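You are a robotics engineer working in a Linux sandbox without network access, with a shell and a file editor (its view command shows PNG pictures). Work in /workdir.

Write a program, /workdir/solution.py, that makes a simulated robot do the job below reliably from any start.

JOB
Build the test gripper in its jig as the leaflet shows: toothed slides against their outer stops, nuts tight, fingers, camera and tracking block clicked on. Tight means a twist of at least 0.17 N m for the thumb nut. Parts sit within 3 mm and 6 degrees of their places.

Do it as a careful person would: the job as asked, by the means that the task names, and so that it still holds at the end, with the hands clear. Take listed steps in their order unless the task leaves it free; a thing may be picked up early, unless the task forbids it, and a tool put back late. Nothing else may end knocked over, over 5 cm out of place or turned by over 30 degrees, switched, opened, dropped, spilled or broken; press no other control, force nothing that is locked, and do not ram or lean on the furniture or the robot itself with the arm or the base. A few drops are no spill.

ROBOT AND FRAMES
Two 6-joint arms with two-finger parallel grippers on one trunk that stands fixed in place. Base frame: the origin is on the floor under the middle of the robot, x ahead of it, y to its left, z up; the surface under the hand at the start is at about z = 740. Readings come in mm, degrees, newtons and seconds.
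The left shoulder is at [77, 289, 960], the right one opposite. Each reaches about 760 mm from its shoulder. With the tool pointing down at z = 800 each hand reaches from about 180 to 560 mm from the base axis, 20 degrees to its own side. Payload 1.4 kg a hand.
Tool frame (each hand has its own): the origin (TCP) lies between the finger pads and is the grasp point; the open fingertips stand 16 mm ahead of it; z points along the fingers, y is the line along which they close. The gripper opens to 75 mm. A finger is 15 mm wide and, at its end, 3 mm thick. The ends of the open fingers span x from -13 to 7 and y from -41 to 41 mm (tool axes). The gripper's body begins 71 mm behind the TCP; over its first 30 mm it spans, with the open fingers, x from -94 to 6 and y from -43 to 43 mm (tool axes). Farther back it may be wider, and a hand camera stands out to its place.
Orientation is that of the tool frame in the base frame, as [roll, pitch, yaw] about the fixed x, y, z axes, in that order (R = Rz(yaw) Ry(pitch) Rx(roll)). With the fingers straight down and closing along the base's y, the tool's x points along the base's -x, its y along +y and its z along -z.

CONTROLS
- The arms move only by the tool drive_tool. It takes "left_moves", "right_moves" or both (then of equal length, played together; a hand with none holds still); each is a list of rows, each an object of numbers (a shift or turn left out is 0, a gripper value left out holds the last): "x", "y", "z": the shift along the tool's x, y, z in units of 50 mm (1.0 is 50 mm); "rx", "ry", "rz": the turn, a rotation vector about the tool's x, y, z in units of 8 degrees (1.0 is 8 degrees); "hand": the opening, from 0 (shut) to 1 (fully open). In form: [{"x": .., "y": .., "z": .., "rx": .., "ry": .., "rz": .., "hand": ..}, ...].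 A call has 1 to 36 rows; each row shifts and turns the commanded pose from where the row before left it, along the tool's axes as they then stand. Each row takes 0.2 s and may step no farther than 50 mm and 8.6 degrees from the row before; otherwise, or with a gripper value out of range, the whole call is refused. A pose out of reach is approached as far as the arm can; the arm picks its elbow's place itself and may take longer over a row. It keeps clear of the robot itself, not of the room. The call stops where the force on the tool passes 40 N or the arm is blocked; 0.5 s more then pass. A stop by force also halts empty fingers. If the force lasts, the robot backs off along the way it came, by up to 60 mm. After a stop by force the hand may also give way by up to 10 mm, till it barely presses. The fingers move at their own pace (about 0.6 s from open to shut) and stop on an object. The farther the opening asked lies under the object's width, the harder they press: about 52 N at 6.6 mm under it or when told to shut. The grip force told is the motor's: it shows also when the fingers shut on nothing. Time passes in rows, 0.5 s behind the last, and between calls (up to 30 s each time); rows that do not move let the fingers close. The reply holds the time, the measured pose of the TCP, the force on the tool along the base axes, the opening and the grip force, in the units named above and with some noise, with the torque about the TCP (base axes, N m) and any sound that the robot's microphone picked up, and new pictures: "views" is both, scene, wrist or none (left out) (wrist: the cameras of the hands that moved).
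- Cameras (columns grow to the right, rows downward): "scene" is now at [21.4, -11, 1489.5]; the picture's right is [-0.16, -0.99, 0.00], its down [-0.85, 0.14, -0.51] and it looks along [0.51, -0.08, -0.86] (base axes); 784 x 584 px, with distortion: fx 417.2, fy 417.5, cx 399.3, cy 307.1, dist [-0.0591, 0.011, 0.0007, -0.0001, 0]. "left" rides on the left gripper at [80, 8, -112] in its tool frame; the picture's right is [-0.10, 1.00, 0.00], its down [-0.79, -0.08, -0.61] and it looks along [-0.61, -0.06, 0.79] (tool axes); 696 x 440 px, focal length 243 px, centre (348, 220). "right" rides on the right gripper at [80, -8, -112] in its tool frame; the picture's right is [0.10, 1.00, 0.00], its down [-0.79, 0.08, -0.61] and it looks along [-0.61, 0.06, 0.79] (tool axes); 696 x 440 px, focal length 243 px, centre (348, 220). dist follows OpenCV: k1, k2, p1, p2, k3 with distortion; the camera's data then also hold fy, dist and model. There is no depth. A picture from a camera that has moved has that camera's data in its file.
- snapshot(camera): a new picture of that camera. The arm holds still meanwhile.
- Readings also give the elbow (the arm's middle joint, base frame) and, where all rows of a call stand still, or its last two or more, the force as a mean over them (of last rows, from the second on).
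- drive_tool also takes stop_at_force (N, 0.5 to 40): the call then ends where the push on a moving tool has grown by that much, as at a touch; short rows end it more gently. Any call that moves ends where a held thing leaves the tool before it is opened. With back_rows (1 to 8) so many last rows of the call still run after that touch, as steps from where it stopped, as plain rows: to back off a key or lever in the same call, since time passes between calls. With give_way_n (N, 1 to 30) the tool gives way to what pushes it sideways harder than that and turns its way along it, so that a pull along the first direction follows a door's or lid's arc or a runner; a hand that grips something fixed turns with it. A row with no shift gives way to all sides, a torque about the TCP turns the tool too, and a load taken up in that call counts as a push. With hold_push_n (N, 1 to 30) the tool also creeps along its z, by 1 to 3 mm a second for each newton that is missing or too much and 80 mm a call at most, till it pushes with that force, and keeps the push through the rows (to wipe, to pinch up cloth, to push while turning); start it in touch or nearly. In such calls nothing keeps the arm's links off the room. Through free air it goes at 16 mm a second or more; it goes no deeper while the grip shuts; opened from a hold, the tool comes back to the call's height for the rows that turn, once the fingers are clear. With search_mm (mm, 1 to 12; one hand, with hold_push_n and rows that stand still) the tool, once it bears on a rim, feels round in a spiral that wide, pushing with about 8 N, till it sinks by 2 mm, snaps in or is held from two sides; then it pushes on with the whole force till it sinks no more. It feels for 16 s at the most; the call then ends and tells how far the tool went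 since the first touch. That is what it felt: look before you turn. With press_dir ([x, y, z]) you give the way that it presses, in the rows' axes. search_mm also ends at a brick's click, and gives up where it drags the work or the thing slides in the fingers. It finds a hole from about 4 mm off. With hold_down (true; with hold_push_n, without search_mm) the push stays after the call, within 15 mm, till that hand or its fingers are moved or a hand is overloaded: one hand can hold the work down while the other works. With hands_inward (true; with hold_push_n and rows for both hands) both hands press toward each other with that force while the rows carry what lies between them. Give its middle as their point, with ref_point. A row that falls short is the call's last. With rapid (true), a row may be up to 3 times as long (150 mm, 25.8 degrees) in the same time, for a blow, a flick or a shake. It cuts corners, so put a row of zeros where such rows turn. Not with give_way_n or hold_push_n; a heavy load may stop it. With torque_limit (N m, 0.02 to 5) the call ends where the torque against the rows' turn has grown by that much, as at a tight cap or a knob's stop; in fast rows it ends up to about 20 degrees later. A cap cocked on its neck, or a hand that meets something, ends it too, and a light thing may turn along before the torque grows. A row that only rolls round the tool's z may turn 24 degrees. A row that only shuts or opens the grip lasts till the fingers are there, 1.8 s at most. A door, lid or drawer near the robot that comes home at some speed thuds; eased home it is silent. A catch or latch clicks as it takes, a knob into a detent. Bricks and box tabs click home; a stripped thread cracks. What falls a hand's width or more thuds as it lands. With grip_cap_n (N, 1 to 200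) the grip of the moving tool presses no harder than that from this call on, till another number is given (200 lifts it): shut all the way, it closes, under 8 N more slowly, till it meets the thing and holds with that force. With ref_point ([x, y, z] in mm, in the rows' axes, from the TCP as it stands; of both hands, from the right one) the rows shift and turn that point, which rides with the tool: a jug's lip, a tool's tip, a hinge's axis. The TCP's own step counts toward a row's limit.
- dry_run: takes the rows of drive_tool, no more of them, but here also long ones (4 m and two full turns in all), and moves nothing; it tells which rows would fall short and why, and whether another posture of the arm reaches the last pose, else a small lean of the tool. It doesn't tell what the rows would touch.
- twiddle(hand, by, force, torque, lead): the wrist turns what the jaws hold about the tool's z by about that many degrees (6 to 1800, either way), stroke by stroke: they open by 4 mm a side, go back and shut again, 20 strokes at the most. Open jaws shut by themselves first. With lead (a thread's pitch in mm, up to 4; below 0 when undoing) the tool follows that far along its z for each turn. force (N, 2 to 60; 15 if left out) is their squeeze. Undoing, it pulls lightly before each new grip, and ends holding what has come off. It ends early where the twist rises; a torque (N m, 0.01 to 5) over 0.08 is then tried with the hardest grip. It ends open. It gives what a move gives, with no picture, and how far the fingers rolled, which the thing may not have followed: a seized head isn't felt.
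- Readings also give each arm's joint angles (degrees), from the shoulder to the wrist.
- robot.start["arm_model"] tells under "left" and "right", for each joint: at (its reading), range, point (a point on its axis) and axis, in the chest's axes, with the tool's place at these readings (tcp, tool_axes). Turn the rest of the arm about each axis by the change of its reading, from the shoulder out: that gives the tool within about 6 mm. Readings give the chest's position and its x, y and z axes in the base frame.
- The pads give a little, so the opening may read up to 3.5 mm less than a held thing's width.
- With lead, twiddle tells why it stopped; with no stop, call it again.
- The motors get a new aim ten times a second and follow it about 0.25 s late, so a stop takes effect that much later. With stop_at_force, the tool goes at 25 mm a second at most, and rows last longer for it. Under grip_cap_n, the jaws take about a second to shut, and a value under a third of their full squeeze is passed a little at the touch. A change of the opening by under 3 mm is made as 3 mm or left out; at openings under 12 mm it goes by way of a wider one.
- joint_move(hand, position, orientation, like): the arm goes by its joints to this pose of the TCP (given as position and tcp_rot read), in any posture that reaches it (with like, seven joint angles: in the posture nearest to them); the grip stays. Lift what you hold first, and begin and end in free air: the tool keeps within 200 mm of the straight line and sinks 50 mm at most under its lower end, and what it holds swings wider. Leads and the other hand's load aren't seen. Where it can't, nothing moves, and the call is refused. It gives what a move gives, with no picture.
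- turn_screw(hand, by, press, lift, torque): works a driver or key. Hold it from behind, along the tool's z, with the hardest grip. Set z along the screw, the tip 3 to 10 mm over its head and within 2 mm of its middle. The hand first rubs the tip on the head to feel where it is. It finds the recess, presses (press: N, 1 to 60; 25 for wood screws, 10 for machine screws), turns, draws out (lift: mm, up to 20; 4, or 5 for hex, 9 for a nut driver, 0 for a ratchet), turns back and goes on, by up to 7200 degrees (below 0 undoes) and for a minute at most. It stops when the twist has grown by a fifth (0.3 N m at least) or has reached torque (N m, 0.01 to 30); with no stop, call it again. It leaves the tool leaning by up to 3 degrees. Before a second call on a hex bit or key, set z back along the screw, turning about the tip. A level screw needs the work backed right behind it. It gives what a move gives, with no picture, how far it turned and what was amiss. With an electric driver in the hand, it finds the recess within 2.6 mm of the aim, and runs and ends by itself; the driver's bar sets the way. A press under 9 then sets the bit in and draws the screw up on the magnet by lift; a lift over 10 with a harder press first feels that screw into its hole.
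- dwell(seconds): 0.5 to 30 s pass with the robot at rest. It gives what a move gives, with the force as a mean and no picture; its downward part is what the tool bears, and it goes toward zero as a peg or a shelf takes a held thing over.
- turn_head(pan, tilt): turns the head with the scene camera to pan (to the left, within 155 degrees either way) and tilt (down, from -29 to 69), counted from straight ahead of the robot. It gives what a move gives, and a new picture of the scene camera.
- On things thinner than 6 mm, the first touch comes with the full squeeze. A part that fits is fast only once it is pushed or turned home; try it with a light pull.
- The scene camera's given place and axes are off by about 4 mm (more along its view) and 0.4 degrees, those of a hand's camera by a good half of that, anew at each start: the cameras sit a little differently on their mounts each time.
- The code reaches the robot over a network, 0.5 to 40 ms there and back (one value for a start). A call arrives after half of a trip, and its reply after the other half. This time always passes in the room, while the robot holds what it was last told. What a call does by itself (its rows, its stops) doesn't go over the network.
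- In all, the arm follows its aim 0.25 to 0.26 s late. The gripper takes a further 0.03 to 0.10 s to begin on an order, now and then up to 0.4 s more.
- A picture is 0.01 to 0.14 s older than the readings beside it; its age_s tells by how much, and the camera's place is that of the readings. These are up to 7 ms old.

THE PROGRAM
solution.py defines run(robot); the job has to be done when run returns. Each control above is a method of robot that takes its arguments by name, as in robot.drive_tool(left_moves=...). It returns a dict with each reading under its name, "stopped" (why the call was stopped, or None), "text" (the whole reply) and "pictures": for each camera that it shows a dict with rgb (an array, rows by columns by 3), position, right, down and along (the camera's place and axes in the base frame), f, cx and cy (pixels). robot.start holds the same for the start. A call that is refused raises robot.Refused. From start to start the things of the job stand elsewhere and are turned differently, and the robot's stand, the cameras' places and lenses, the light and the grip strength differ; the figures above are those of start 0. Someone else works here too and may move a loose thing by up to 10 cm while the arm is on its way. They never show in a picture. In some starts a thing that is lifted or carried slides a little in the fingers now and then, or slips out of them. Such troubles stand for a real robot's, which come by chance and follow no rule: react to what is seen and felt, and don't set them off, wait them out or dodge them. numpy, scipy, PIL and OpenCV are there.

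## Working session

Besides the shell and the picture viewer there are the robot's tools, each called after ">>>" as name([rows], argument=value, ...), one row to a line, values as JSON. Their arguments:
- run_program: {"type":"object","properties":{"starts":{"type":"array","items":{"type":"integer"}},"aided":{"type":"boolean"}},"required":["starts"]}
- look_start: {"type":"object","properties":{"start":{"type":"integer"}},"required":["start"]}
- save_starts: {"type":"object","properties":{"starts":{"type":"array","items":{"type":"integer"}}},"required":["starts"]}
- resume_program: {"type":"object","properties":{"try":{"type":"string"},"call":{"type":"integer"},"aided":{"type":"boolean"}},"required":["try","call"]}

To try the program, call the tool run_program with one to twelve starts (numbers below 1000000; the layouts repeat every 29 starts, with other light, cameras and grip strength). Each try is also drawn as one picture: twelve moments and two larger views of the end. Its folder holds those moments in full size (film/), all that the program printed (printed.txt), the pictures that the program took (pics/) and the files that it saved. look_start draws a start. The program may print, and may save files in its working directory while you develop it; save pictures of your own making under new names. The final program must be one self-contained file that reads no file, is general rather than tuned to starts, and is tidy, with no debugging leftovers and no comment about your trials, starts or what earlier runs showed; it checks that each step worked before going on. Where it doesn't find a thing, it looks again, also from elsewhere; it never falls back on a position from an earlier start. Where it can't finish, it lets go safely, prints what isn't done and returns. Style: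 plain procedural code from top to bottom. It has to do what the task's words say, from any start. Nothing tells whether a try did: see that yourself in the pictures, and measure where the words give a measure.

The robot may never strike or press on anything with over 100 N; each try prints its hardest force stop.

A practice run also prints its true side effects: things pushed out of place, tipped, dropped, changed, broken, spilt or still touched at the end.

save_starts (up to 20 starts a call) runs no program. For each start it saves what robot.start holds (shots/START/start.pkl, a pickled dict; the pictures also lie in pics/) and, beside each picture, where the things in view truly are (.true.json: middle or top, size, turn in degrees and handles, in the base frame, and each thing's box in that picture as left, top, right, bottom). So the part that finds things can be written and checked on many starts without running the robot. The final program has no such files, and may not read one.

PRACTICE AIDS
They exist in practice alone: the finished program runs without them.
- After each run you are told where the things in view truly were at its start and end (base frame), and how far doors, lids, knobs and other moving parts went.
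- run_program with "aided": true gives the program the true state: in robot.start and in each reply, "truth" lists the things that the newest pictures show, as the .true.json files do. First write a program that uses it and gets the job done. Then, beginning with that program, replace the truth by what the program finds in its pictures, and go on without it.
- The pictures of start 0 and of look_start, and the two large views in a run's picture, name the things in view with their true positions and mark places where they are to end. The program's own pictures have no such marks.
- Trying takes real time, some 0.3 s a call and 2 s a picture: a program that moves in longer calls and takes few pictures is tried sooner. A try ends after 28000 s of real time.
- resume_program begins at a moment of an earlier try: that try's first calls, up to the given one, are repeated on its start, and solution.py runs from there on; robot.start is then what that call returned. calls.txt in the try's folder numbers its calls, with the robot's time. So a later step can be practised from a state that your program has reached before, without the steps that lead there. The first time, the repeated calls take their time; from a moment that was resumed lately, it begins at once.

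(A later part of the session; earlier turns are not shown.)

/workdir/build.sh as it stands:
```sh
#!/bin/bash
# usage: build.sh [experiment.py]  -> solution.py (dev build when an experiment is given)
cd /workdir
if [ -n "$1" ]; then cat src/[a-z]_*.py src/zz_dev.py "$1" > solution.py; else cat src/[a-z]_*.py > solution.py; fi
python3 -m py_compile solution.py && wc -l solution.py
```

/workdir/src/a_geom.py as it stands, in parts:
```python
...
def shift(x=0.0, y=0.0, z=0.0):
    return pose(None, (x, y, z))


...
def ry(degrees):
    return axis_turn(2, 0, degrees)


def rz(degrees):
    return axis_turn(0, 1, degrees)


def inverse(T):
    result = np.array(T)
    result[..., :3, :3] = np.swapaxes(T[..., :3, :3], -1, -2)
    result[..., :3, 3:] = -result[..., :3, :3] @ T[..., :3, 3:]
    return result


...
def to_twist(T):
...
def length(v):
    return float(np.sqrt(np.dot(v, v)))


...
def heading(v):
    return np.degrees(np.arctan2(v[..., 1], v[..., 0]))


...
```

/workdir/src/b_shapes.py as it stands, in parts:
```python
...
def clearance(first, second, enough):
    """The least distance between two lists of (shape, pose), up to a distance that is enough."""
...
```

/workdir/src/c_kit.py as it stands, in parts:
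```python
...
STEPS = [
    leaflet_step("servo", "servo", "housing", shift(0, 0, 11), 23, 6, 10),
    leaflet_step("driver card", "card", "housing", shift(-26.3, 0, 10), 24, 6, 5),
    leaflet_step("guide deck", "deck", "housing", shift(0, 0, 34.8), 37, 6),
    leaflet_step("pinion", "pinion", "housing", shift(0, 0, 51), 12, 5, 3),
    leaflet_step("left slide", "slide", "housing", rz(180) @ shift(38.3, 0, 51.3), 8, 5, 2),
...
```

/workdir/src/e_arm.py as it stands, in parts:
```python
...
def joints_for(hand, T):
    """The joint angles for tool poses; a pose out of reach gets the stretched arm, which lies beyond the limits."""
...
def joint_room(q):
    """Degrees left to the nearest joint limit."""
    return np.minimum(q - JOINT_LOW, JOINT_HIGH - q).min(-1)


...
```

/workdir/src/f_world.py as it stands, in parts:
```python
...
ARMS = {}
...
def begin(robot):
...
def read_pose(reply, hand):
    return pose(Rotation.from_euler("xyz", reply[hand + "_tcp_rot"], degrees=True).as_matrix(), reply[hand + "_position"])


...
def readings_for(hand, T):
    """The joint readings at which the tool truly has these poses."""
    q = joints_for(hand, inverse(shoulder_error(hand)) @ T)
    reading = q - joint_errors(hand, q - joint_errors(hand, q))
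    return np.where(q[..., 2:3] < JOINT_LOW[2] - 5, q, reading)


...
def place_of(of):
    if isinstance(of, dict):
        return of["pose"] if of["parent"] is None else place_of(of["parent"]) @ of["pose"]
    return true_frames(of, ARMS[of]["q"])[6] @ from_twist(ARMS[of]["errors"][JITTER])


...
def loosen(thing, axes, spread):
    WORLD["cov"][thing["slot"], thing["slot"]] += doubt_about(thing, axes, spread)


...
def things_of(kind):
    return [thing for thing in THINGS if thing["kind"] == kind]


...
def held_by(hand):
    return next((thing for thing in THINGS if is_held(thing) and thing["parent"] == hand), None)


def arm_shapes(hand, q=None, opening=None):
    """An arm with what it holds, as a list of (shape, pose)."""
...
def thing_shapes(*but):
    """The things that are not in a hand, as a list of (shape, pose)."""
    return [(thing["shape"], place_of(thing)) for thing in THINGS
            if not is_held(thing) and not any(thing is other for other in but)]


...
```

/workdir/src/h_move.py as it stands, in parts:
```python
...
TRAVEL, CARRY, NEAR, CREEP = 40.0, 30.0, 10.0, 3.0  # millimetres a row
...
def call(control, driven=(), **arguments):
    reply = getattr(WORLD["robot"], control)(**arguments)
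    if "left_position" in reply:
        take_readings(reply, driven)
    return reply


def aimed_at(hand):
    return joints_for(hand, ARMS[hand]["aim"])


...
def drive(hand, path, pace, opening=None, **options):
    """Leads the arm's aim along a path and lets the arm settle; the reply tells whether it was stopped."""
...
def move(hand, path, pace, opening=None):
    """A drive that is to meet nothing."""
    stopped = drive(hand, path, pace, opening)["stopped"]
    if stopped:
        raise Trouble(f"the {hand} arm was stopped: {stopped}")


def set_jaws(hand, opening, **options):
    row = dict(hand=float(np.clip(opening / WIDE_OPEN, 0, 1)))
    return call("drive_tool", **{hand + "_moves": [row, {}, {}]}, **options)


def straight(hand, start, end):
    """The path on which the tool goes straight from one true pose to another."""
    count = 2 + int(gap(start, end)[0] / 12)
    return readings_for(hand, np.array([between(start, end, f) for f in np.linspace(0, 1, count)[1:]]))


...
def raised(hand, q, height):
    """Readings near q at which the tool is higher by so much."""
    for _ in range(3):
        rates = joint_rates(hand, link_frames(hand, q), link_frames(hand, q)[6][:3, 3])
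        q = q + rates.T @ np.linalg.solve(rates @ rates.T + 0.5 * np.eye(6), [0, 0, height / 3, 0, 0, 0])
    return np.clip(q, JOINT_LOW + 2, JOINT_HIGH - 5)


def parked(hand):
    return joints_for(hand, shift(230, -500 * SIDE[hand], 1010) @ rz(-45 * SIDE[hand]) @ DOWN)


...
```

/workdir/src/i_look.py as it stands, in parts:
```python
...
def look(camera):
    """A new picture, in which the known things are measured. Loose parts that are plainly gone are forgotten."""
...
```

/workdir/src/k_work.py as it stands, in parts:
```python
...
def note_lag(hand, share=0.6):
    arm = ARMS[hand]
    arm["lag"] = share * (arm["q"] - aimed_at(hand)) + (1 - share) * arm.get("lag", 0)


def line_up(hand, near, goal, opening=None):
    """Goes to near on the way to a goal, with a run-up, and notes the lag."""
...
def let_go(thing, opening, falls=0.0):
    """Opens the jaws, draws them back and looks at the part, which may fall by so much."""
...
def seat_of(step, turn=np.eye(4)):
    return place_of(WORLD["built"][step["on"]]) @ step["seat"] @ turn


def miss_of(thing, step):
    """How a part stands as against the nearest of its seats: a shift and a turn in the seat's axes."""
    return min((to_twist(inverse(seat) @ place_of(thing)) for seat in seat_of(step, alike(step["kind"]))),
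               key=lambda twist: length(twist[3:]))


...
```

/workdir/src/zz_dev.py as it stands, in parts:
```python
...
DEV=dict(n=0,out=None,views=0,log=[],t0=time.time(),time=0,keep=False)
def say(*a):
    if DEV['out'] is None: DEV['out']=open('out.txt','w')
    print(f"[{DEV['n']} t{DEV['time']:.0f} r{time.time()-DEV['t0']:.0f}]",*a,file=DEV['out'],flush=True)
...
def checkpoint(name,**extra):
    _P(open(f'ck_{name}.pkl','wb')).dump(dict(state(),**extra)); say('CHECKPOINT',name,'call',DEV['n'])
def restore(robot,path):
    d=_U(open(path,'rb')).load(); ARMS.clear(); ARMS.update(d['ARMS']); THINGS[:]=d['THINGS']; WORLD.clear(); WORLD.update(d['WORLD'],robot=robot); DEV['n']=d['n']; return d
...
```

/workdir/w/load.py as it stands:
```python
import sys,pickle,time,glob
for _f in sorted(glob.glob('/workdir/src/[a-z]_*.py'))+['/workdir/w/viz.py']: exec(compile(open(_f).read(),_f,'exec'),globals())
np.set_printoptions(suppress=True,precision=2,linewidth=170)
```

```bash
cd /workdir && cat > x/9.py <<'E'
def stroke_range(hand, step, tool, opening, around):
    angles = np.arange(-180, 180, 5.0)
    q = readings_for(hand, seat_of(step, rz(angles)) @ tool)
    ok = (joint_room(q) > 6) & (q[:, 2] > 50)
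    for i in np.flatnonzero(ok):
        ok[i] = clearance(arm_shapes(hand, q[i], opening)[-7:], around, 2.5) >= 2.5
    runs=[]; 
    for i in range(72):
        n=0
        while n<30 and ok[(i+n)%72]: n+=1
        runs.append(n)
    i=int(np.argmax(runs)); return angles[i]+5*np.arange(runs[i])
def run(robot):
    d=restore(robot,'/workdir/runs/032_start0/ck_on7.pkl'); step=STEPS[7]; plan=d['plan']; hand=plan['hand']; thing=held_by(hand); arm=ARMS[hand]
    try:
        let_go(thing,43); say('released',miss_of(thing,step))
        around=thing_shapes(thing)
        best=None
        for tilt in (30,40,50):
            for depth in (8,11):
                tool=shift(z=11.5)@ry(180-tilt)@shift(1.5,0,-depth)
                a=stroke_range(hand,step,tool,41,around); say(tilt,depth,a[[0,-1]] if len(a) else None)
                if best is None or len(a)>len(best[0])+2: best=(a,tool)
        angles,tool=best
        def at(height,a): return shift(z=height)@seat_of(step,rz(a))@tool
        h=miss_of(thing,step)[2]
        line_up(hand,at(h+15,angles[-1]),at(h,angles[-1]),41)
        for k in range(14):
            move(hand,straight(hand,at(h+15,angles[-1]),at(h,angles[-1]))-arm['lag'],NEAR); note_lag(hand)
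            thing['play']=[0.3,0.3,1,1,1,0]; loosen(thing,np.eye(4),[0.1,0.1,0.5,0.2,0.2,0])
            look(hand); h=miss_of(thing,step)[2]
            say('S',k,miss_of(thing,step)[:5],'tool miss',to_twist(inverse(at(h,angles[-1]))@place_of(hand))[:3])
            r=set_jaws(hand,0,grip_cap_n=15); say('  w',arm['opening'],r[hand+'_grasp_force'],r[hand+'_wrist_torque'])
            r=drive(hand,readings_for(hand,at(h-1,angles[::-1][::2])),TRAVEL,torque_limit=0.25); say('  turned',r['stopped'],r[hand+'_wrist_torque'],arm['q']-aimed_at(hand))
            set_jaws(hand,41)
            move(hand,readings_for(hand,at(h+15,angles[::2])),TRAVEL)
        checkpoint('s')
    except Exception: say(traceback.format_exc())
E
./build.sh x/9.py
```

```text
2213 solution.py
```

>>> resume_program(try="032_start0", call=252)

```text
start 0: the program ran to its end; ended at 547 s after 89 calls; force stops 0; side effects: none; picture: runs/033_start0/film.png
truly, at the start (base frame, mm): servo motor middle [341.0, -209.0, 766.0], turned 135.0 degrees; driver card middle [615.0, -264.0, 762.0], turned -90.0 degrees; guide deck middle [688.0, 214.0, 752.0], turned -138.0 degrees; brass pinion middle [502.0, 133.0, 749.0], turned -148.0 degrees; toothed slide middle [422.0, -191.0, 753.0], turned 32.0 degrees; toothed slide middle [359.0, -365.0, 753.0], turned -116.0 degrees; slotted cover middle [396.0, 163.0, 748.0], turned 18.0 degrees; rubber fingertip middle [346.0, -150.0, 749.0], turned -43.0 degrees; rubber fingertip middle [670.0, -91.0, 749.0], turned -125.0 degrees; thumb nut middle [460.0, -68.0, 748.0], turned -145.0 degrees; gripper finger middle [545.0, -303.0, 748.0], turned -102.0 degrees; thumb nut middle [387.0, -92.0, 748.0], turned 98.0 degrees;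 gripper finger middle [538.0, -441.0, 748.0], turned 98.0 degrees; wrist camera middle [475.0, -410.0, 752.0], turned 175.0 degrees; tracking block middle [491.0, 211.0, 752.0], turned 39.0 degrees; tennis ball middle [389.0, 310.0, 777.0], turned -92.0 degrees
truly, at the end (base frame, mm): guide deck middle [546.0, -71.0, 786.0], turned -90.0 degrees; brass pinion middle [546.0, -71.0, 800.0], turned 179.0 degrees; toothed slide middle [554.0, -53.0, 804.0], turned 90.0 degrees; toothed slide middle [538.0, -87.0, 804.0], turned -90.0 degrees; slotted cover middle [546.0, -71.0, 807.0], turned -90.0 degrees; rubber fingertip middle [346.0, -150.0, 749.0], turned -43.0 degrees; rubber fingertip middle [670.0, -91.0, 749.0], turned -125.0 degrees; thumb nut middle [583.0, -70.0, 817.0], turned -20.0 degrees; thumb nut middle [387.0, -92.0, 748.0], turned 98.0 degrees; tracking block middle [491.0, 211.0, 752.0], turned 39.0 degrees; gripper housing middle [545.0, -70.0, 779.0], turned -90.0 degrees; gripper leaflet middle [880.0, -62.0, 873.0], turned -87.0 degrees; tennis ball middle [389.0, 310.0, 777.0], turned -92.0 degrees; small grey dish middle [389.0, 310.0, 750.0], turned -92.0 degrees
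```

```bash
cd /workdir && ./o
```

```text
/workdir/runs/033_start0
[255 t416 r14] released [ 1.39 -0.62  6.25 -0.16  0.08 -0.2 ]
[255 t416 r14] 30 8 [ 80. 105.]
[255 t416 r14] 30 11 [ 80. 100.]
[255 t416 r14] 40 8 [ 75. 110.]
[255 t416 r14] 40 11 [ 80. 105.]
[255 t416 r14] 50 8 [ 75. 105.]
[255 t416 r15] 50 11 [ 75. 110.]
[259 t421 r16] S 0 [ 1.28 -0.63  6.39  0.01  0.21] tool miss [-1.09 -1.06 -0.4 ]
[260 t424 r17]   w 24.3 12.7 [0.0, 0.06, 0.03]
[261 t425 r19]   turned None [-0.08, -0.05, 0.0] [-0.34  0.1   0.04 -0.33 -0.67 -0.56]
[265 t430 r21] S 1 [ 1.1  -0.66  6.35  0.17  0.31] tool miss [3.73 4.19 2.4 ]
[266 t432 r22]   w 24.3 13.6 [0.0, 0.01, 0.01]
[267 t434 r24]   turned None [-0.01, -0.01, 0.05] [-0.2   0.06  0.69 -0.69 -1.03 -0.69]
[271 t439 r26] S 2 [ 1.11 -0.65  6.31  0.2   0.38] tool miss [-0.49  1.95  0.51]
[272 t442 r27]   w 24.3 13.8 [0.0, 0.0, -0.02]
[273 t444 r29]   turned None [-0.06, -0.07, 0.02] [-0.21  0.28 -0.52  0.36 -0.91 -0.55]
[277 t448 r31] S 3 [ 1.15 -0.64  6.25  0.21  0.42] tool miss [0.72 0.83 0.64]
[278 t451 r32]   w 24.0 13.4 [-0.08, 0.02, -0.05]
[279 t453 r33]   turned None [-0.1, -0.02, 0.03] [-0.16  0.11 -0.1   0.18 -0.99 -0.58]
[283 t457 r35] S 4 [ 1.14 -0.63  6.17  0.22  0.46] tool miss [-1.46  0.23 -1.56]
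[284 t460 r37]   w 24.3 14.7 [0.01, -0.01, -0.02]
[285 t462 r38]   turned None [-0.01, -0.05, 0.03] [-0.24  0.02 -0.18  0.25 -0.73 -0.85]
[289 t467 r40] S 5 [ 1.15 -0.66  6.11  0.23  0.48] tool miss [ 0.27  0.24 -0.49]
[290 t469 r41]   w 24.3 13.1 [-0.01, 0.03, -0.02]
[291 t471 r43]   turned None [-0.09, 0.03, 0.05] [-0.27  0.26 -0.58  0.35 -0.83 -0.82]
[295 t476 r45] S 6 [ 1.19 -0.67  6.04  0.21  0.46] tool miss [1.29 0.8  1.22]
[296 t478 r46]   w 24.3 13.2 [0.0, -0.03, -0.02]
[297 t480 r47]   turned None [-0.02, 0.04, 0.09] [-0.18  0.05 -0.19  0.13 -1.04 -0.87]
[301 t485 r50] S 7 [ 1.22 -0.7   6.05  0.16  0.42] tool miss [1.43 0.41 1.62]
[302 t488 r51]   w 24.3 14.0 [0.03, 0.02, -0.04]
[303 t489 r52]   turned None [0.01, -0.03, 0.06] [-0.29  0.42 -0.59  0.38 -1.16 -0.82]
[307 t494 r54] S 8 [ 1.26 -0.63  6.    0.13  0.37] tool miss [-2.53  1.01 -1.93]
[308 t497 r55]   w 24.0 13.3 [-0.06, -0.06, 0.0]
[309 t498 r57]   turned None [-0.02, -0.03, 0.06] [-0.22 -0.14 -0.04  0.03 -1.16 -1.01]
[313 t503 r59] S 9 [ 1.27 -0.59  5.98  0.12  0.4 ] tool miss [3.7  0.44 2.23]
[314 t506 r60]   w 24.3 14.7 [-0.01, -0.06, 0.0]
[315 t507 r61]   turned None [0.02, -0.02, 0.09] [-0.25  0.02  0.29 -0.17 -1.09 -1.12]
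[319 t512 r64] S 10 [ 1.29 -0.58  5.87  0.16  0.4 ] tool miss [-0.61  1.05 -0.39]
[320 t515 r65]   w 24.0 13.6 [0.02, 0.02, -0.01]
[321 t516 r66]   turned None [-0.08, -0.03, 0.02] [-0.3  -0.03 -0.17  0.05 -1.01 -0.79]
[325 t521 r68] S 11 [ 1.29 -0.57  5.82  0.18  0.42] tool miss [-0.43  0.76 -1.71]
[326 t524 r70]   w 24.3 13.9 [-0.01, 0.02, -0.05]
[327 t526 r71]   turned None [-0.11, -0.03, 0.01] [-0.36 -0.09 -0.24  0.15 -1.18 -1.32]
[331 t530 r73] S 12 [ 1.31 -0.56  5.7   0.18  0.44] tool miss [ 0.64 -0.07  0.92]
[332 t533 r75]   w 24.3 14.0 [0.02, 0.02, -0.03]
[333 t535 r76]   turned None [-0.1, -0.04, 0.02] [-0.28 -0.06  0.08 -0.17 -0.97 -0.82]
[337 t539 r78] S 13 [ 1.32 -0.56  5.7   0.18  0.41] tool miss [-2.74  0.98 -1.35]
[338 t542 r80]   w 24.0 13.2 [-0.03, 0.08, -0.02]
[339 t544 r81]   turned None [-0.08, -0.01, 0.01] [-0.26 -0.07 -0.29  0.09 -0.9  -1.25]
[341 t547 r82] CHECKPOINT s call 341
```

```bash
cd /workdir && python3 - <<'E'
s=open('x/9.py').read()
s=s[:s.index('def run')]+'''
def run(robot):
    d=restore(robot,'/workdir/runs/033_start0/ck_s.pkl'); step=STEPS[7]; hand='right'; thing=min(things_of('nut'),key=lambda t:length(miss_of(t,step)[:3])); arm=ARMS[hand]
    try:
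        around=thing_shapes(thing)
        best=None
        for tilt in (30,40,50):
            for depth in (11,):
                tool=shift(z=14)@ry(180-tilt)@shift(1.5,0,-depth)
                a=stroke_range(hand,step,tool,41,around); say(tilt,depth,a[[0,-1]] if len(a) else None)
                if best is None or len(a)>len(best[0])+2: best=(a,tool)
        angles,tool=best
        def at(height,a): return shift(z=height)@seat_of(step,rz(a))@tool
        def az(): return heading((inverse(seat_of(step))@place_of(hand)@inverse(tool))[:,0])
        h=miss_of(thing,step)[2]
        line_up(hand,at(h+12,angles[-1]),at(h,angles[-1]),41); total=0
        for k in range(40):
            move(hand,straight(hand,at(h+12,angles[-1]),at(h,angles[-1]))-arm['lag'],NEAR); note_lag(hand,0.4)
            if k%3==0:
                loosen(thing,np.eye(4),[0.1,0.1,0.7,0.2,0.2,0])
                look(hand); h=miss_of(thing,step)[2]
            tm=to_twist(inverse(at(h,angles[-1]))@place_of(hand))[:3]
            r=set_jaws(hand,0,grip_cap_n=20); a0=az(); g=r[hand+'_grasp_force']
            r=drive(hand,readings_for(hand,at(h-0.5,np.linspace(angles[-1],angles[0],8))),TRAVEL,torque_limit=0.25); total+=a0-az()
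            say('S',k,'h',round(h,2),'tool miss',tm,'az',round(a0),round(az()),round(total),g,r['stopped'],r[hand+'_wrist_torque'],arm['q']-aimed_at(hand))
            if r['stopped']: break
            set_jaws(hand,41)
            move(hand,readings_for(hand,at(h+12,np.linspace(angles[0],angles[-1],8))),TRAVEL)
            if h<1.2 and 'c' not in DEV: DEV['c']=1; checkpoint('near',angles=angles,tool=tool)
        checkpoint('s',angles=angles,tool=tool)
    except Exception: say(traceback.format_exc())
'''
open('x/9.py','w').write(s)
E
./build.sh x/9.py
```

```text
2218 solution.py
```

>>> resume_program(try="033_start0", call=341)

```text
start 0: the program ran to its end; ended at 962 s after 182 calls; force stops 0; side effects: none; picture: runs/034_start0/film.png
truly, at the start (base frame, mm): servo motor middle [341.0, -209.0, 766.0], turned 135.0 degrees; driver card middle [615.0, -264.0, 762.0], turned -90.0 degrees; guide deck middle [688.0, 214.0, 752.0], turned -138.0 degrees; brass pinion middle [502.0, 133.0, 749.0], turned -148.0 degrees; toothed slide middle [422.0, -191.0, 753.0], turned 32.0 degrees; toothed slide middle [359.0, -365.0, 753.0], turned -116.0 degrees; slotted cover middle [396.0, 163.0, 748.0], turned 18.0 degrees; rubber fingertip middle [346.0, -150.0, 749.0], turned -43.0 degrees; rubber fingertip middle [670.0, -91.0, 749.0], turned -125.0 degrees; thumb nut middle [460.0, -68.0, 748.0], turned -145.0 degrees; gripper finger middle [545.0, -303.0, 748.0], turned -102.0 degrees; thumb nut middle [387.0, -92.0, 748.0], turned 98.0 degrees; gripper finger middle [538.0, -441.0, 748.0], turned 98.0 degrees; wrist camera middle [475.0, -410.0, 752.0], turned 175.0 degrees; tracking block middle [491.0, 211.0, 752.0], turned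 39.0 degrees; tennis ball middle [389.0, 310.0, 777.0], turned -92.0 degrees
truly, at the end (base frame, mm): guide deck middle [545.0, -70.0, 786.0], turned -90.0 degrees; brass pinion middle [545.0, -70.0, 800.0], turned 180.0 degrees; toothed slide middle [553.0, -54.0, 804.0], turned 90.0 degrees; toothed slide middle [537.0, -87.0, 804.0], turned -90.0 degrees; slotted cover middle [545.0, -70.0, 807.0], turned -90.0 degrees; rubber fingertip middle [346.0, -150.0, 749.0], turned -43.0 degrees; thumb nut middle [583.0, -70.0, 812.0], turned -148.0 degrees; gripper finger middle [545.0, -303.0, 748.0], turned -102.0 degrees; thumb nut middle [387.0, -92.0, 748.0], turned 98.0 degrees; gripper finger middle [538.0, -441.0, 748.0], turned 98.0 degrees; tracking block middle [491.0, 211.0, 752.0], turned 39.0 degrees; gripper housing middle [545.0, -70.0, 779.0], turned -90.0 degrees; gripper leaflet middle [880.0, -62.0, 873.0], turned -87.0 degrees; tennis ball middle [389.0, 310.0, 777.0], turned -92.0 degrees; small grey dish middle [389.0, 310.0, 750.0], turned -92.0 degrees
```

```bash
cd /workdir && ./o
```

```text
/workdir/runs/034_start0
[341 t0 r54] 30 11 [ 70. 145.]
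[341 t0 r54] 40 11 [ 55. 140.]
[341 t0 r54] 50 11 [ 50. 135.]
[347 t558 r60] S 0 h 6.09 tool miss [ 4.59 -0.38  2.48] az 145 71 73 16.4 None [0.01, -0.01, 0.06] [-0.42  0.29  0.34 -0.27 -1.25 -1.05]
[352 t570 r65] S 1 h 6.09 tool miss [1.56 0.29 1.31] az 145 71 147 19.3 None [0.05, -0.01, 0.04] [-0.25  0.57 -0.65  0.45 -1.29 -1.05]
[357 t582 r71] S 2 h 6.09 tool miss [0.72 0.16 1.22] az 145 71 221 17.5 None [0.03, -0.03, -0.01] [-0.38  0.77 -1.37  0.89 -1.02 -0.7 ]
[363 t594 r77] S 3 h 5.54 tool miss [ 1.25 -1.18  0.28] az 145 71 295 20.0 None [-0.06, -0.1, -0.01] [-0.37  0.54 -0.86  0.48 -0.76 -1.26]
[368 t606 r83] S 4 h 5.54 tool miss [2.51 0.23 1.39] az 145 71 369 20.2 None [-0.07, 0.06, 0.05] [-0.3   0.48 -0.53  0.31 -1.52 -1.12]
[373 t618 r89] S 5 h 5.54 tool miss [0.42 0.31 0.17] az 145 71 443 20.0 None [-0.08, 0.0, 0.02] [-0.39  0.02 -0.22  0.16 -1.22 -1.08]
[379 t631 r96] S 6 h 5.03 tool miss [-1.27 -1.55 -2.71] az 145 71 516 16.1 None [0.05, -0.05, 0.02] [-0.45 -0.01 -0.03 -0.09 -1.04 -1.37]
[384 t642 r101] S 7 h 5.03 tool miss [-0.79 -1.7  -1.29] az 145 71 590 20.2 None [-0.16, -0.01, 0.05] [-0.45  0.09 -0.06 -0.24 -1.1  -1.21]
[389 t655 r107] S 8 h 5.03 tool miss [ 1.2  -0.2   1.16] az 145 71 664 17.8 None [-0.07, 0.0, 0.05] [-0.4   0.21 -0.27  0.03 -1.25 -1.43]
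[395 t667 r113] S 9 h 4.34 tool miss [-0.9 -1.3 -1.5] az 145 71 738 19.8 None [-0.05, -0.01, 0.04] [-0.48  0.15 -0.63  0.18 -0.91 -1.24]
[400 t680 r119] S 10 h 4.34 tool miss [-2.23 -0.98 -2.31] az 145 71 812 17.1 None [-0.09, -0.09, 0.05] [-0.46  0.35 -0.5   0.05 -1.14 -1.25]
[405 t692 r128] S 11 h 4.34 tool miss [2.15 0.38 2.76] az 145 71 886 16.9 None [0.03, -0.02, 0.0] [-0.49  0.45 -0.51  0.16 -1.37 -1.17]
[411 t704 r134] S 12 h 3.73 tool miss [-0.03 -1.7  -1.61] az 145 71 959 18.9 None [0.0, 0.02, -0.02] [-0.48  0.25 -0.38  0.01 -1.13 -1.44]
[416 t716 r140] S 13 h 3.73 tool miss [3.12 0.82 2.91] az 145 71 1033 16.5 None [0.14, -0.06, 0.05] [-0.42  1.15 -1.62  1.3  -1.67 -0.88]
[421 t728 r146] S 14 h 3.73 tool miss [ 1.72 -0.11  2.43] az 145 71 1107 19.8 None [-0.06, -0.02, 0.0] [-0.44  0.49 -0.46 -0.12 -1.02 -1.41]
[427 t740 r154] S 15 h 3.15 tool miss [ 1.35 -1.76  1.22] az 145 71 1181 19.0 None [0.02, -0.05, 0.02] [-0.56  1.15 -2.01  1.35 -1.16 -1.09]
[432 t752 r161] S 16 h 3.15 tool miss [1.01 0.52 1.04] az 145 71 1255 17.5 None [-0.06, 0.06, 0.02] [-0.43  0.64 -0.96  0.52 -1.28 -1.08]
[437 t764 r168] S 17 h 3.15 tool miss [1.13 0.15 1.83] az 145 71 1329 20.7 None [-0.05, -0.03, 0.05] [-0.5   0.66 -0.79  0.1  -1.26 -1.58]
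[443 t777 r177] S 18 h 2.5 tool miss [ 0.55 -0.79 -0.12] az 145 71 1402 20.0 None [-0.14, -0.05, 0.04] [-0.5   0.55 -0.84  0.09 -0.75 -1.52]
[448 t789 r184] S 19 h 2.5 tool miss [-0.53 -1.   -1.45] az 145 71 1476 20.1 None [-0.02, 0.0, 0.0] [-0.42  0.51 -0.88  0.53 -1.17 -1.18]
[453 t801 r190] S 20 h 2.5 tool miss [-1.62 -0.94 -0.93] az 145 71 1550 20.6 None [0.05, -0.03, 0.04] [-0.51  1.21 -2.26  1.51 -1.32 -1.04]
[459 t814 r198] S 21 h 1.81 tool miss [ 3.87 -0.25  2.03] az 145 71 1624 15.9 None [-0.11, 0.08, -0.01] [-0.52  0.86 -1.72  1.04 -1.02 -1.12]
[464 t826 r207] S 22 h 1.81 tool miss [1.82 0.2  2.99] az 145 71 1698 19.7 None [-0.09, -0.13, 0.04] [-0.52  1.15 -1.87  0.86 -0.93 -1.29]
[469 t838 r215] S 23 h 1.81 tool miss [ 0.02 -0.13  0.39] az 145 71 1772 20.2 None [0.04, -0.09, 0.01] [-0.49  1.08 -2.32  1.43 -0.89 -1.33]
[475 t850 r223] S 24 h 1.18 tool miss [ 0.49 -1.25  0.11] az 145 71 1846 16.6 None [-0.05, -0.01, 0.03] [-0.52  0.73 -1.52  0.73 -0.98 -1.41]
[477 t856 r224] CHECKPOINT near call 477
[480 t863 r231] S 25 h 1.18 tool miss [2.7  0.64 2.54] az 145 72 1919 19.1 None [0.01, -0.03, 0.07] [-0.45  1.05 -2.1   1.17 -1.03 -1.91]
[485 t875 r238] S 26 h 1.18 tool miss [ 0.62 -1.03  1.89] az 145 72 1992 20.6 None [0.08, -0.02, 0.13] [-0.8   1.4  -2.92  0.79 -1.47 -2.53]
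[491 t888 r245] S 27 h 0.77 tool miss [ 1.56 -1.01  0.96] az 145 71 2066 19.3 None [0.04, -0.02, 0.13] [-0.81  1.   -2.14 -0.15 -0.84 -2.4 ]
[496 t900 r252] S 28 h 0.77 tool miss [-2.21 -0.66 -1.62] az 145 71 2139 15.4 None [0.03, 0.02, 0.13] [-0.74  1.06 -2.55  0.5  -1.03 -1.94]
[501 t912 r259] S 29 h 0.77 tool miss [-0.76 -1.37 -0.27] az 145 71 2213 19.2 None [-0.02, 0.01, 0.13] [-0.77  1.4  -3.14  0.64 -0.87 -2.11]
[507 t924 r266] S 30 h 0.73 tool miss [ 0.67 -1.62  0.26] az 145 71 2287 16.1 None [0.04, 0.06, 0.13] [-0.84  1.72 -3.47  0.8  -0.7  -2.01]
[512 t937 r273] S 31 h 0.73 tool miss [0.21 0.31 0.83] az 145 71 2361 15.9 None [0.01, 0.01, 0.09] [-0.76  1.69 -3.52  0.79 -0.54 -1.34]
[517 t948 r279] S 32 h 0.73 tool miss [-0.38 -0.51 -0.19] az 145 71 2435 20.9 None [0.0, -0.01, 0.15] [-0.83  1.84 -3.88  1.16 -0.9  -1.81]
[523 t962 r288]   TEXT stopped in row 16 (right hand): the held thing left the tool; the commanded pose is now the measured one ['stopped in row 16 (right hand): the held thing left the tool; the commanded pose is now th
[523 t962 r288] S 33 h 0.72 tool miss [ 2.5  -1.58  0.07] az 145 70 2511 16.2 stopped in row 16 (right hand): the held thing left the tool; the commanded pose is now the measured one [-0.03, -0.02, -0.03] [0. 0. 0. 0. 0.
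[523 t962 r288] CHECKPOINT s call 523
```

```bash
cd /workdir && tail -5 runs/034_start0/calls.txt | cut -c1-900; ls runs/034_start0 runs/034_start0/film | head -40; tail -3 runs/034_start0/out.txt | cut -c1-600
```

```text
519 953.7 s drive_tool
520 954.9 s drive_tool
521 954.9 s snapshot
522 957.2 s drive_tool
523 961.8 s drive_tool
runs/034_start0:
calls.txt
ck_near.pkl
ck_s.pkl
film
film.png
out.txt
pics
printed.txt
solution.py
v0345.pkl
v0361.pkl
v0377.pkl
v0393.pkl
v0409.pkl
v0425.pkl
v0441.pkl
v0457.pkl
v0473.pkl
v0489.pkl
v0505.pkl
v0521.pkl

runs/034_start0/film:
00_413s.png
01_435s.png
02_485s.png
03_511s.png
04_566s.png
05_599s.png
06_667s.png
07_704s.png
08_782s.png
09_826s.png
10_917s.png
11_962s.png
[523 t962 r288]   TEXT stopped in row 16 (right hand): the held thing left the tool; the commanded pose is now the measured one ['stopped in row 16 (right hand): the held thing left the tool; the commanded pose is now the measured one']
[523 t962 r288] S 33 h 0.72 tool miss [ 2.5  -1.58  0.07] az 145 70 2511 16.2 stopped in row 16 (right hand): the held thing left the tool; the commanded pose is now the measured one [-0.03, -0.02, -0.03] [0. 0. 0. 0. 0. 0.]
[523 t962 r288] CHECKPOINT s call 523
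```

```bash
cd /workdir && cat > x/10.py <<'E'
def run(robot):
    begin(robot); hand='right'; arm=ARMS[hand]
    try:
        move('left',[raised('left',ARMS['left']['q'],40),parked('left')],TRAVEL)
        tool=ry(180-30)
        def at(h,a): return shift(583,-70,930+h)@rz(a-90)@tool
        angles=np.linspace(145,70,8)
        move(hand,joints_for(hand,np.array([at(12,145)])),TRAVEL)
        for k in range(14):
            move(hand,joints_for(hand,np.array([at(0,145)])),NEAR)
            l0=arm['q']-aimed_at(hand)
            move(hand,joints_for(hand,at(0,angles)),TRAVEL)
            say(k,l0,arm['q']-aimed_at(hand))
            move(hand,joints_for(hand,at(12,angles[::-1])),TRAVEL)
        move(hand,joints_for(hand,np.array([shift(400,-200,950)@ry(160)])),TRAVEL)
        for v in (0.0004,0.004):
            p=read_pose(DEV['last'],hand)
            for k in range(10 if v<0.001 else 2): r=call('drive_tool',[hand],right_moves=[dict(y=v)]*36)
            say(v,to_twist(inverse(p)@read_pose(r,hand)))
    except Exception: say(traceback.format_exc())
E
./build.sh x/10.py
```

```text
2195 solution.py
```

>>> run_program(starts=[0])

```text
start 0: the program ran to its end; ended at 4 s after 1 calls; force stops 0; side effects: none; picture: runs/035_start0/film.png
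truly, at the start (base frame, mm): servo motor middle [341.0, -209.0, 766.0], turned 135.0 degrees; driver card middle [615.0, -264.0, 762.0], turned -90.0 degrees; guide deck middle [688.0, 214.0, 752.0], turned -138.0 degrees; brass pinion middle [502.0, 133.0, 749.0], turned -148.0 degrees; toothed slide middle [422.0, -191.0, 753.0], turned 32.0 degrees; toothed slide middle [359.0, -365.0, 753.0], turned -116.0 degrees; slotted cover middle [396.0, 163.0, 748.0], turned 18.0 degrees; rubber fingertip middle [346.0, -150.0, 749.0], turned -43.0 degrees; rubber fingertip middle [670.0, -91.0, 749.0], turned -125.0 degrees; thumb nut middle [460.0, -68.0, 748.0], turned -145.0 degrees; gripper finger middle [545.0, -303.0, 748.0], turned -102.0 degrees; thumb nut middle [387.0, -92.0, 748.0], turned 98.0 degrees; gripper finger middle [538.0, -441.0, 748.0], turned 98.0 degrees; wrist camera middle [475.0, -410.0, 752.0], turned 175.0 degrees; tracking block middle [491.0, 211.0, 752.0], turned 39.0 degrees; tennis ball middle [389.0, 310.0, 777.0], turned -92.0 degrees
truly, at the end (base frame, mm): servo motor middle [341.0, -209.0, 766.0], turned 135.0 degrees; driver card middle [615.0, -264.0, 762.0], turned -90.0 degrees; guide deck middle [688.0, 214.0, 752.0], turned -138.0 degrees; brass pinion middle [502.0, 133.0, 749.0], turned -148.0 degrees; toothed slide middle [422.0, -191.0, 753.0], turned 32.0 degrees; toothed slide middle [359.0, -365.0, 753.0], turned -116.0 degrees; slotted cover middle [396.0, 163.0, 748.0], turned 18.0 degrees; rubber fingertip middle [346.0, -150.0, 749.0], turned -43.0 degrees; rubber fingertip middle [670.0, -91.0, 749.0], turned -125.0 degrees; thumb nut middle [460.0, -68.0, 748.0], turned -145.0 degrees; gripper finger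 middle [545.0, -303.0, 748.0], turned -102.0 degrees; thumb nut middle [387.0, -92.0, 748.0], turned 98.0 degrees; gripper finger middle [538.0, -441.0, 748.0], turned 98.0 degrees; wrist camera middle [475.0, -410.0, 752.0], turned 175.0 degrees; tracking block middle [491.0, 211.0, 752.0], turned 39.0 degrees; tennis ball middle [389.0, 310.0, 777.0], turned -92.0 degrees
```

```bash
cd /workdir && ./o
```

```text
/workdir/runs/035_start0
[1 t4 r1] Traceback (most recent call last):
  File "solution.py", line 2183, in run
    move(hand,joints_for(hand,np.array([at(12,145)])),TRAVEL)
    ~~~~^^^^^^^^^^^^^^^^^^^^^^^^^^^^^^^^^^^^^^^^^^^^^^^^^^^^^
  File "solution.py", line 1397, in move
    stopped = drive(hand, path, pace, opening)["stopped"]
              ~~~~~^^^^^^^^^^^^^^^^^^^^^^^^^^^
  File "solution.py", line 1378, in drive
    raise Trouble(f"the {hand} arm can't reach as far as it should")
<run_path>.Trouble: the right arm can't reach as far as it should
```

```bash
cd /workdir && sed -i 's/shift(583,-70,930+h)/shift(560,-70,870+h)/; s/np.linspace(145,70,8)/np.linspace(140,75,8)/; s/at(12,145)/at(12,140)/; s/at(0,145)/at(0,140)/' x/10.py && ./build.sh x/10.py && python3 - <<'E'
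exec(open('/workdir/w/load.py').read())
tool=ry(180-30)
def at(h,a): return shift(560,-70,870+h)@rz(a-90)@tool
print(joints_for('right',at(0,np.linspace(140,75,8))))
E
```

```text
2195 solution.py
[[ 22.54  51.01  58.27  43.6   76.67 -24.23]
 [ 23.3   49.61  61.03  40.51  81.39 -15.2 ]
 [ 24.1   48.87  62.49  38.83  86.35  -6.35]
 [ 24.93  48.74  62.76  38.53  91.39   2.41]
 [ 25.75  49.21  61.84  39.59  96.4   11.21]
 [ 26.53  50.3   59.67  42.03 101.25  20.15]
 [ 27.26  52.09  56.13  45.94 105.79  29.33]
 [ 27.9   54.74  50.88  51.45 109.9   38.82]]
```

>>> run_program(starts=[0])

```text
start 0: the program ran to its end; ended at 222 s after 57 calls; force stops 0; side effects: none; picture: runs/036_start0/film.png
truly, at the start (base frame, mm): servo motor middle [341.0, -209.0, 766.0], turned 135.0 degrees; driver card middle [615.0, -264.0, 762.0], turned -90.0 degrees; guide deck middle [688.0, 214.0, 752.0], turned -138.0 degrees; brass pinion middle [502.0, 133.0, 749.0], turned -148.0 degrees; toothed slide middle [422.0, -191.0, 753.0], turned 32.0 degrees; toothed slide middle [359.0, -365.0, 753.0], turned -116.0 degrees; slotted cover middle [396.0, 163.0, 748.0], turned 18.0 degrees; rubber fingertip middle [346.0, -150.0, 749.0], turned -43.0 degrees; rubber fingertip middle [670.0, -91.0, 749.0], turned -125.0 degrees; thumb nut middle [460.0, -68.0, 748.0], turned -145.0 degrees; gripper finger middle [545.0, -303.0, 748.0], turned -102.0 degrees; thumb nut middle [387.0, -92.0, 748.0], turned 98.0 degrees; gripper finger middle [538.0, -441.0, 748.0], turned 98.0 degrees; wrist camera middle [475.0, -410.0, 752.0], turned 175.0 degrees; tracking block middle [491.0, 211.0, 752.0], turned 39.0 degrees; tennis ball middle [389.0, 310.0,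 777.0], turned -92.0 degrees
truly, at the end (base frame, mm): servo motor middle [341.0, -209.0, 766.0], turned 135.0 degrees; driver card middle [615.0, -264.0, 762.0], turned -90.0 degrees; guide deck middle [688.0, 214.0, 752.0], turned -138.0 degrees; brass pinion middle [502.0, 133.0, 749.0], turned -148.0 degrees; toothed slide middle [422.0, -191.0, 753.0], turned 32.0 degrees; toothed slide middle [359.0, -365.0, 753.0], turned -116.0 degrees; slotted cover middle [396.0, 163.0, 748.0], turned 18.0 degrees; rubber fingertip middle [346.0, -150.0, 749.0], turned -43.0 degrees; rubber fingertip middle [670.0, -91.0, 749.0], turned -125.0 degrees; thumb nut middle [460.0, -68.0, 748.0], turned -145.0 degrees; gripper finger middle [545.0, -303.0, 748.0], turned -102.0 degrees; thumb nut middle [387.0, -92.0, 748.0], turned 98.0 degrees; gripper finger middle [538.0, -441.0, 748.0], turned 98.0 degrees; wrist camera middle [475.0, -410.0, 752.0], turned 175.0 degrees; tracking block middle [491.0, 211.0, 752.0], turned 39.0 degrees; gripper housing middle [545.0, -70.0, 779.0], turned -90.0 degrees
```

```bash
cd /workdir && ./o
```

```text
/workdir/runs/036_start0
[4 t11 r2] 0 [ 0.27  0.13 -0.39  0.46  0.29  0.27] [-0.08 -0.5   0.42 -0.53  0.09 -0.19]
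[7 t20 r4] 1 [ 0.24 -0.16 -0.61  0.59  0.38  0.24] [-0.19 -0.11 -0.2  -0.15 -0.22 -0.24]
[10 t28 r5] 2 [ 0.12 -0.02 -0.84  0.85  0.28  0.28] [-0.12 -0.51  0.38 -0.38 -0.27 -0.02]
[13 t37 r7] 3 [ 0.3  -0.3  -0.47  0.51  0.05  0.14] [-0.11 -0.41  0.19 -0.44 -0.14 -0.24]
[16 t46 r9] 4 [ 0.03 -0.21 -0.62  0.78  0.11  0.04] [-0.09 -0.68  0.59 -0.54 -0.1  -0.46]
[19 t54 r10] 5 [ 0.02 -0.34 -0.03  0.28  0.19  0.04] [-0.14 -0.35  0.09 -0.07 -0.23 -0.06]
[22 t63 r12] 6 [ 0.03 -0.4  -0.16  0.17  0.12  0.2 ] [-0.11 -0.26 -0.07 -0.04 -0.11 -0.31]
[25 t72 r13] 7 [ 0.05 -0.49 -0.18  0.31  0.04  0.38] [-0.23  0.09 -0.19 -0.06 -0.35 -0.17]
[28 t80 r15] 8 [ 0.08 -0.07 -0.66  0.6   0.04  0.18] [-0.17 -0.68  0.7  -0.71 -0.17 -0.3 ]
[31 t89 r17] 9 [ 0.21 -0.5  -0.06 -0.03  0.3   0.49] [-0.14 -0.54  0.52 -0.7  -0.05 -0.2 ]
[34 t98 r18] 10 [ 0.11 -0.29 -0.25  0.09  0.25  0.46] [-0.14 -0.42  0.41 -0.59 -0.08 -0.42]
[37 t106 r20] 11 [ 0.07 -0.11 -0.31  0.29  0.04  0.01] [-0.06 -0.29  0.29 -0.53 -0.15 -0.06]
[40 t115 r21] 12 [ 0.19 -0.07 -0.44  0.45  0.4   0.18] [-0.13  0.07 -0.65  0.21 -0.26 -0.32]
[43 t123 r23] 13 [ 0.09 -0.56  0.61 -0.32  0.1   0.4 ] [ 0.02  0.12 -0.76  0.18  0.1  -0.14]
[55 t207 r36] 0.0004 [ 0.1  -1.8  -0.36  0.1  -0.1   0.28]
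[57 t222 r38] 0.004 [ 0.35 15.11 -1.46 -0.27 -0.2   0.09]
```

```bash
cd /workdir && python3 - <<'E'
s=open('x/9.py').read()
s=s[:s.index('        for k in range(40)')]+'''
        def L(tag):
            T=to_twist(inverse(arm['aim'])@read_pose(DEV['last'],hand)); say('   ',tag,arm['q']-aimed_at(hand),T,arm['force'],DEV['last'][hand+'_wrist_torque'])
        for k in range(9):
            move(hand,straight(hand,at(h+12,angles[-1]),at(h,angles[-1]))-arm['lag'],NEAR); note_lag(hand,0.4); L('down')
            r=set_jaws(hand,0,grip_cap_n=20); L('shut')
            r=drive(hand,readings_for(hand,at(h-0.5,np.linspace(angles[-1],angles[0],8))),TRAVEL,**(dict(torque_limit=0.25) if k<5 else {})); L('turn')
            set_jaws(hand,41); L('open')
            move(hand,readings_for(hand,at(h+12,np.linspace(angles[0],angles[-1],8))),TRAVEL); L('back')
            say(k)
    except Exception: say(traceback.format_exc())
'''
open('x/11.py','w').write(s)
E
./build.sh x/11.py
```

```text
2214 solution.py
```

>>> resume_program(try="033_start0", call=341)

```text
start 0: the program ran to its end; ended at 659 s after 47 calls; force stops 0; side effects: none; picture: runs/037_start0/film.png
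truly, at the start (base frame, mm): servo motor middle [341.0, -209.0, 766.0], turned 135.0 degrees; driver card middle [615.0, -264.0, 762.0], turned -90.0 degrees; guide deck middle [688.0, 214.0, 752.0], turned -138.0 degrees; brass pinion middle [502.0, 133.0, 749.0], turned -148.0 degrees; toothed slide middle [422.0, -191.0, 753.0], turned 32.0 degrees; toothed slide middle [359.0, -365.0, 753.0], turned -116.0 degrees; slotted cover middle [396.0, 163.0, 748.0], turned 18.0 degrees; rubber fingertip middle [346.0, -150.0, 749.0], turned -43.0 degrees; rubber fingertip middle [670.0, -91.0, 749.0], turned -125.0 degrees; thumb nut middle [460.0, -68.0, 748.0], turned -145.0 degrees; gripper finger middle [545.0, -303.0, 748.0], turned -102.0 degrees; thumb nut middle [387.0, -92.0, 748.0], turned 98.0 degrees; gripper finger middle [538.0, -441.0, 748.0], turned 98.0 degrees; wrist camera middle [475.0, -410.0, 752.0], turned 175.0 degrees; tracking block middle [491.0, 211.0, 752.0], turned 39.0 degrees; tennis ball middle [389.0, 310.0, 777.0], turned -92.0 degrees
truly, at the end (base frame, mm): guide deck middle [546.0, -71.0, 786.0], turned -90.0 degrees; brass pinion middle [545.0, -71.0, 800.0], turned 179.0 degrees; toothed slide middle [554.0, -54.0, 804.0], turned 90.0 degrees; toothed slide middle [538.0, -88.0, 804.0], turned -90.0 degrees; slotted cover middle [546.0, -71.0, 807.0], turned -90.0 degrees; rubber fingertip middle [346.0, -150.0, 749.0], turned -43.0 degrees; rubber fingertip middle [670.0, -91.0, 749.0], turned -125.0 degrees; thumb nut middle [583.0, -71.0, 815.0], turned 41.0 degrees; gripper finger middle [545.0, -303.0, 748.0], turned -102.0 degrees; thumb nut middle [387.0, -92.0, 748.0], turned 98.0 degrees; tracking block middle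 [491.0, 211.0, 752.0], turned 39.0 degrees; gripper housing middle [545.0, -71.0, 779.0], turned -90.0 degrees; gripper leaflet middle [880.0, -62.0, 873.0], turned -87.0 degrees; tennis ball middle [389.0, 310.0, 777.0], turned -92.0 degrees; small grey dish middle [389.0, 310.0, 750.0], turned -92.0 degrees
```

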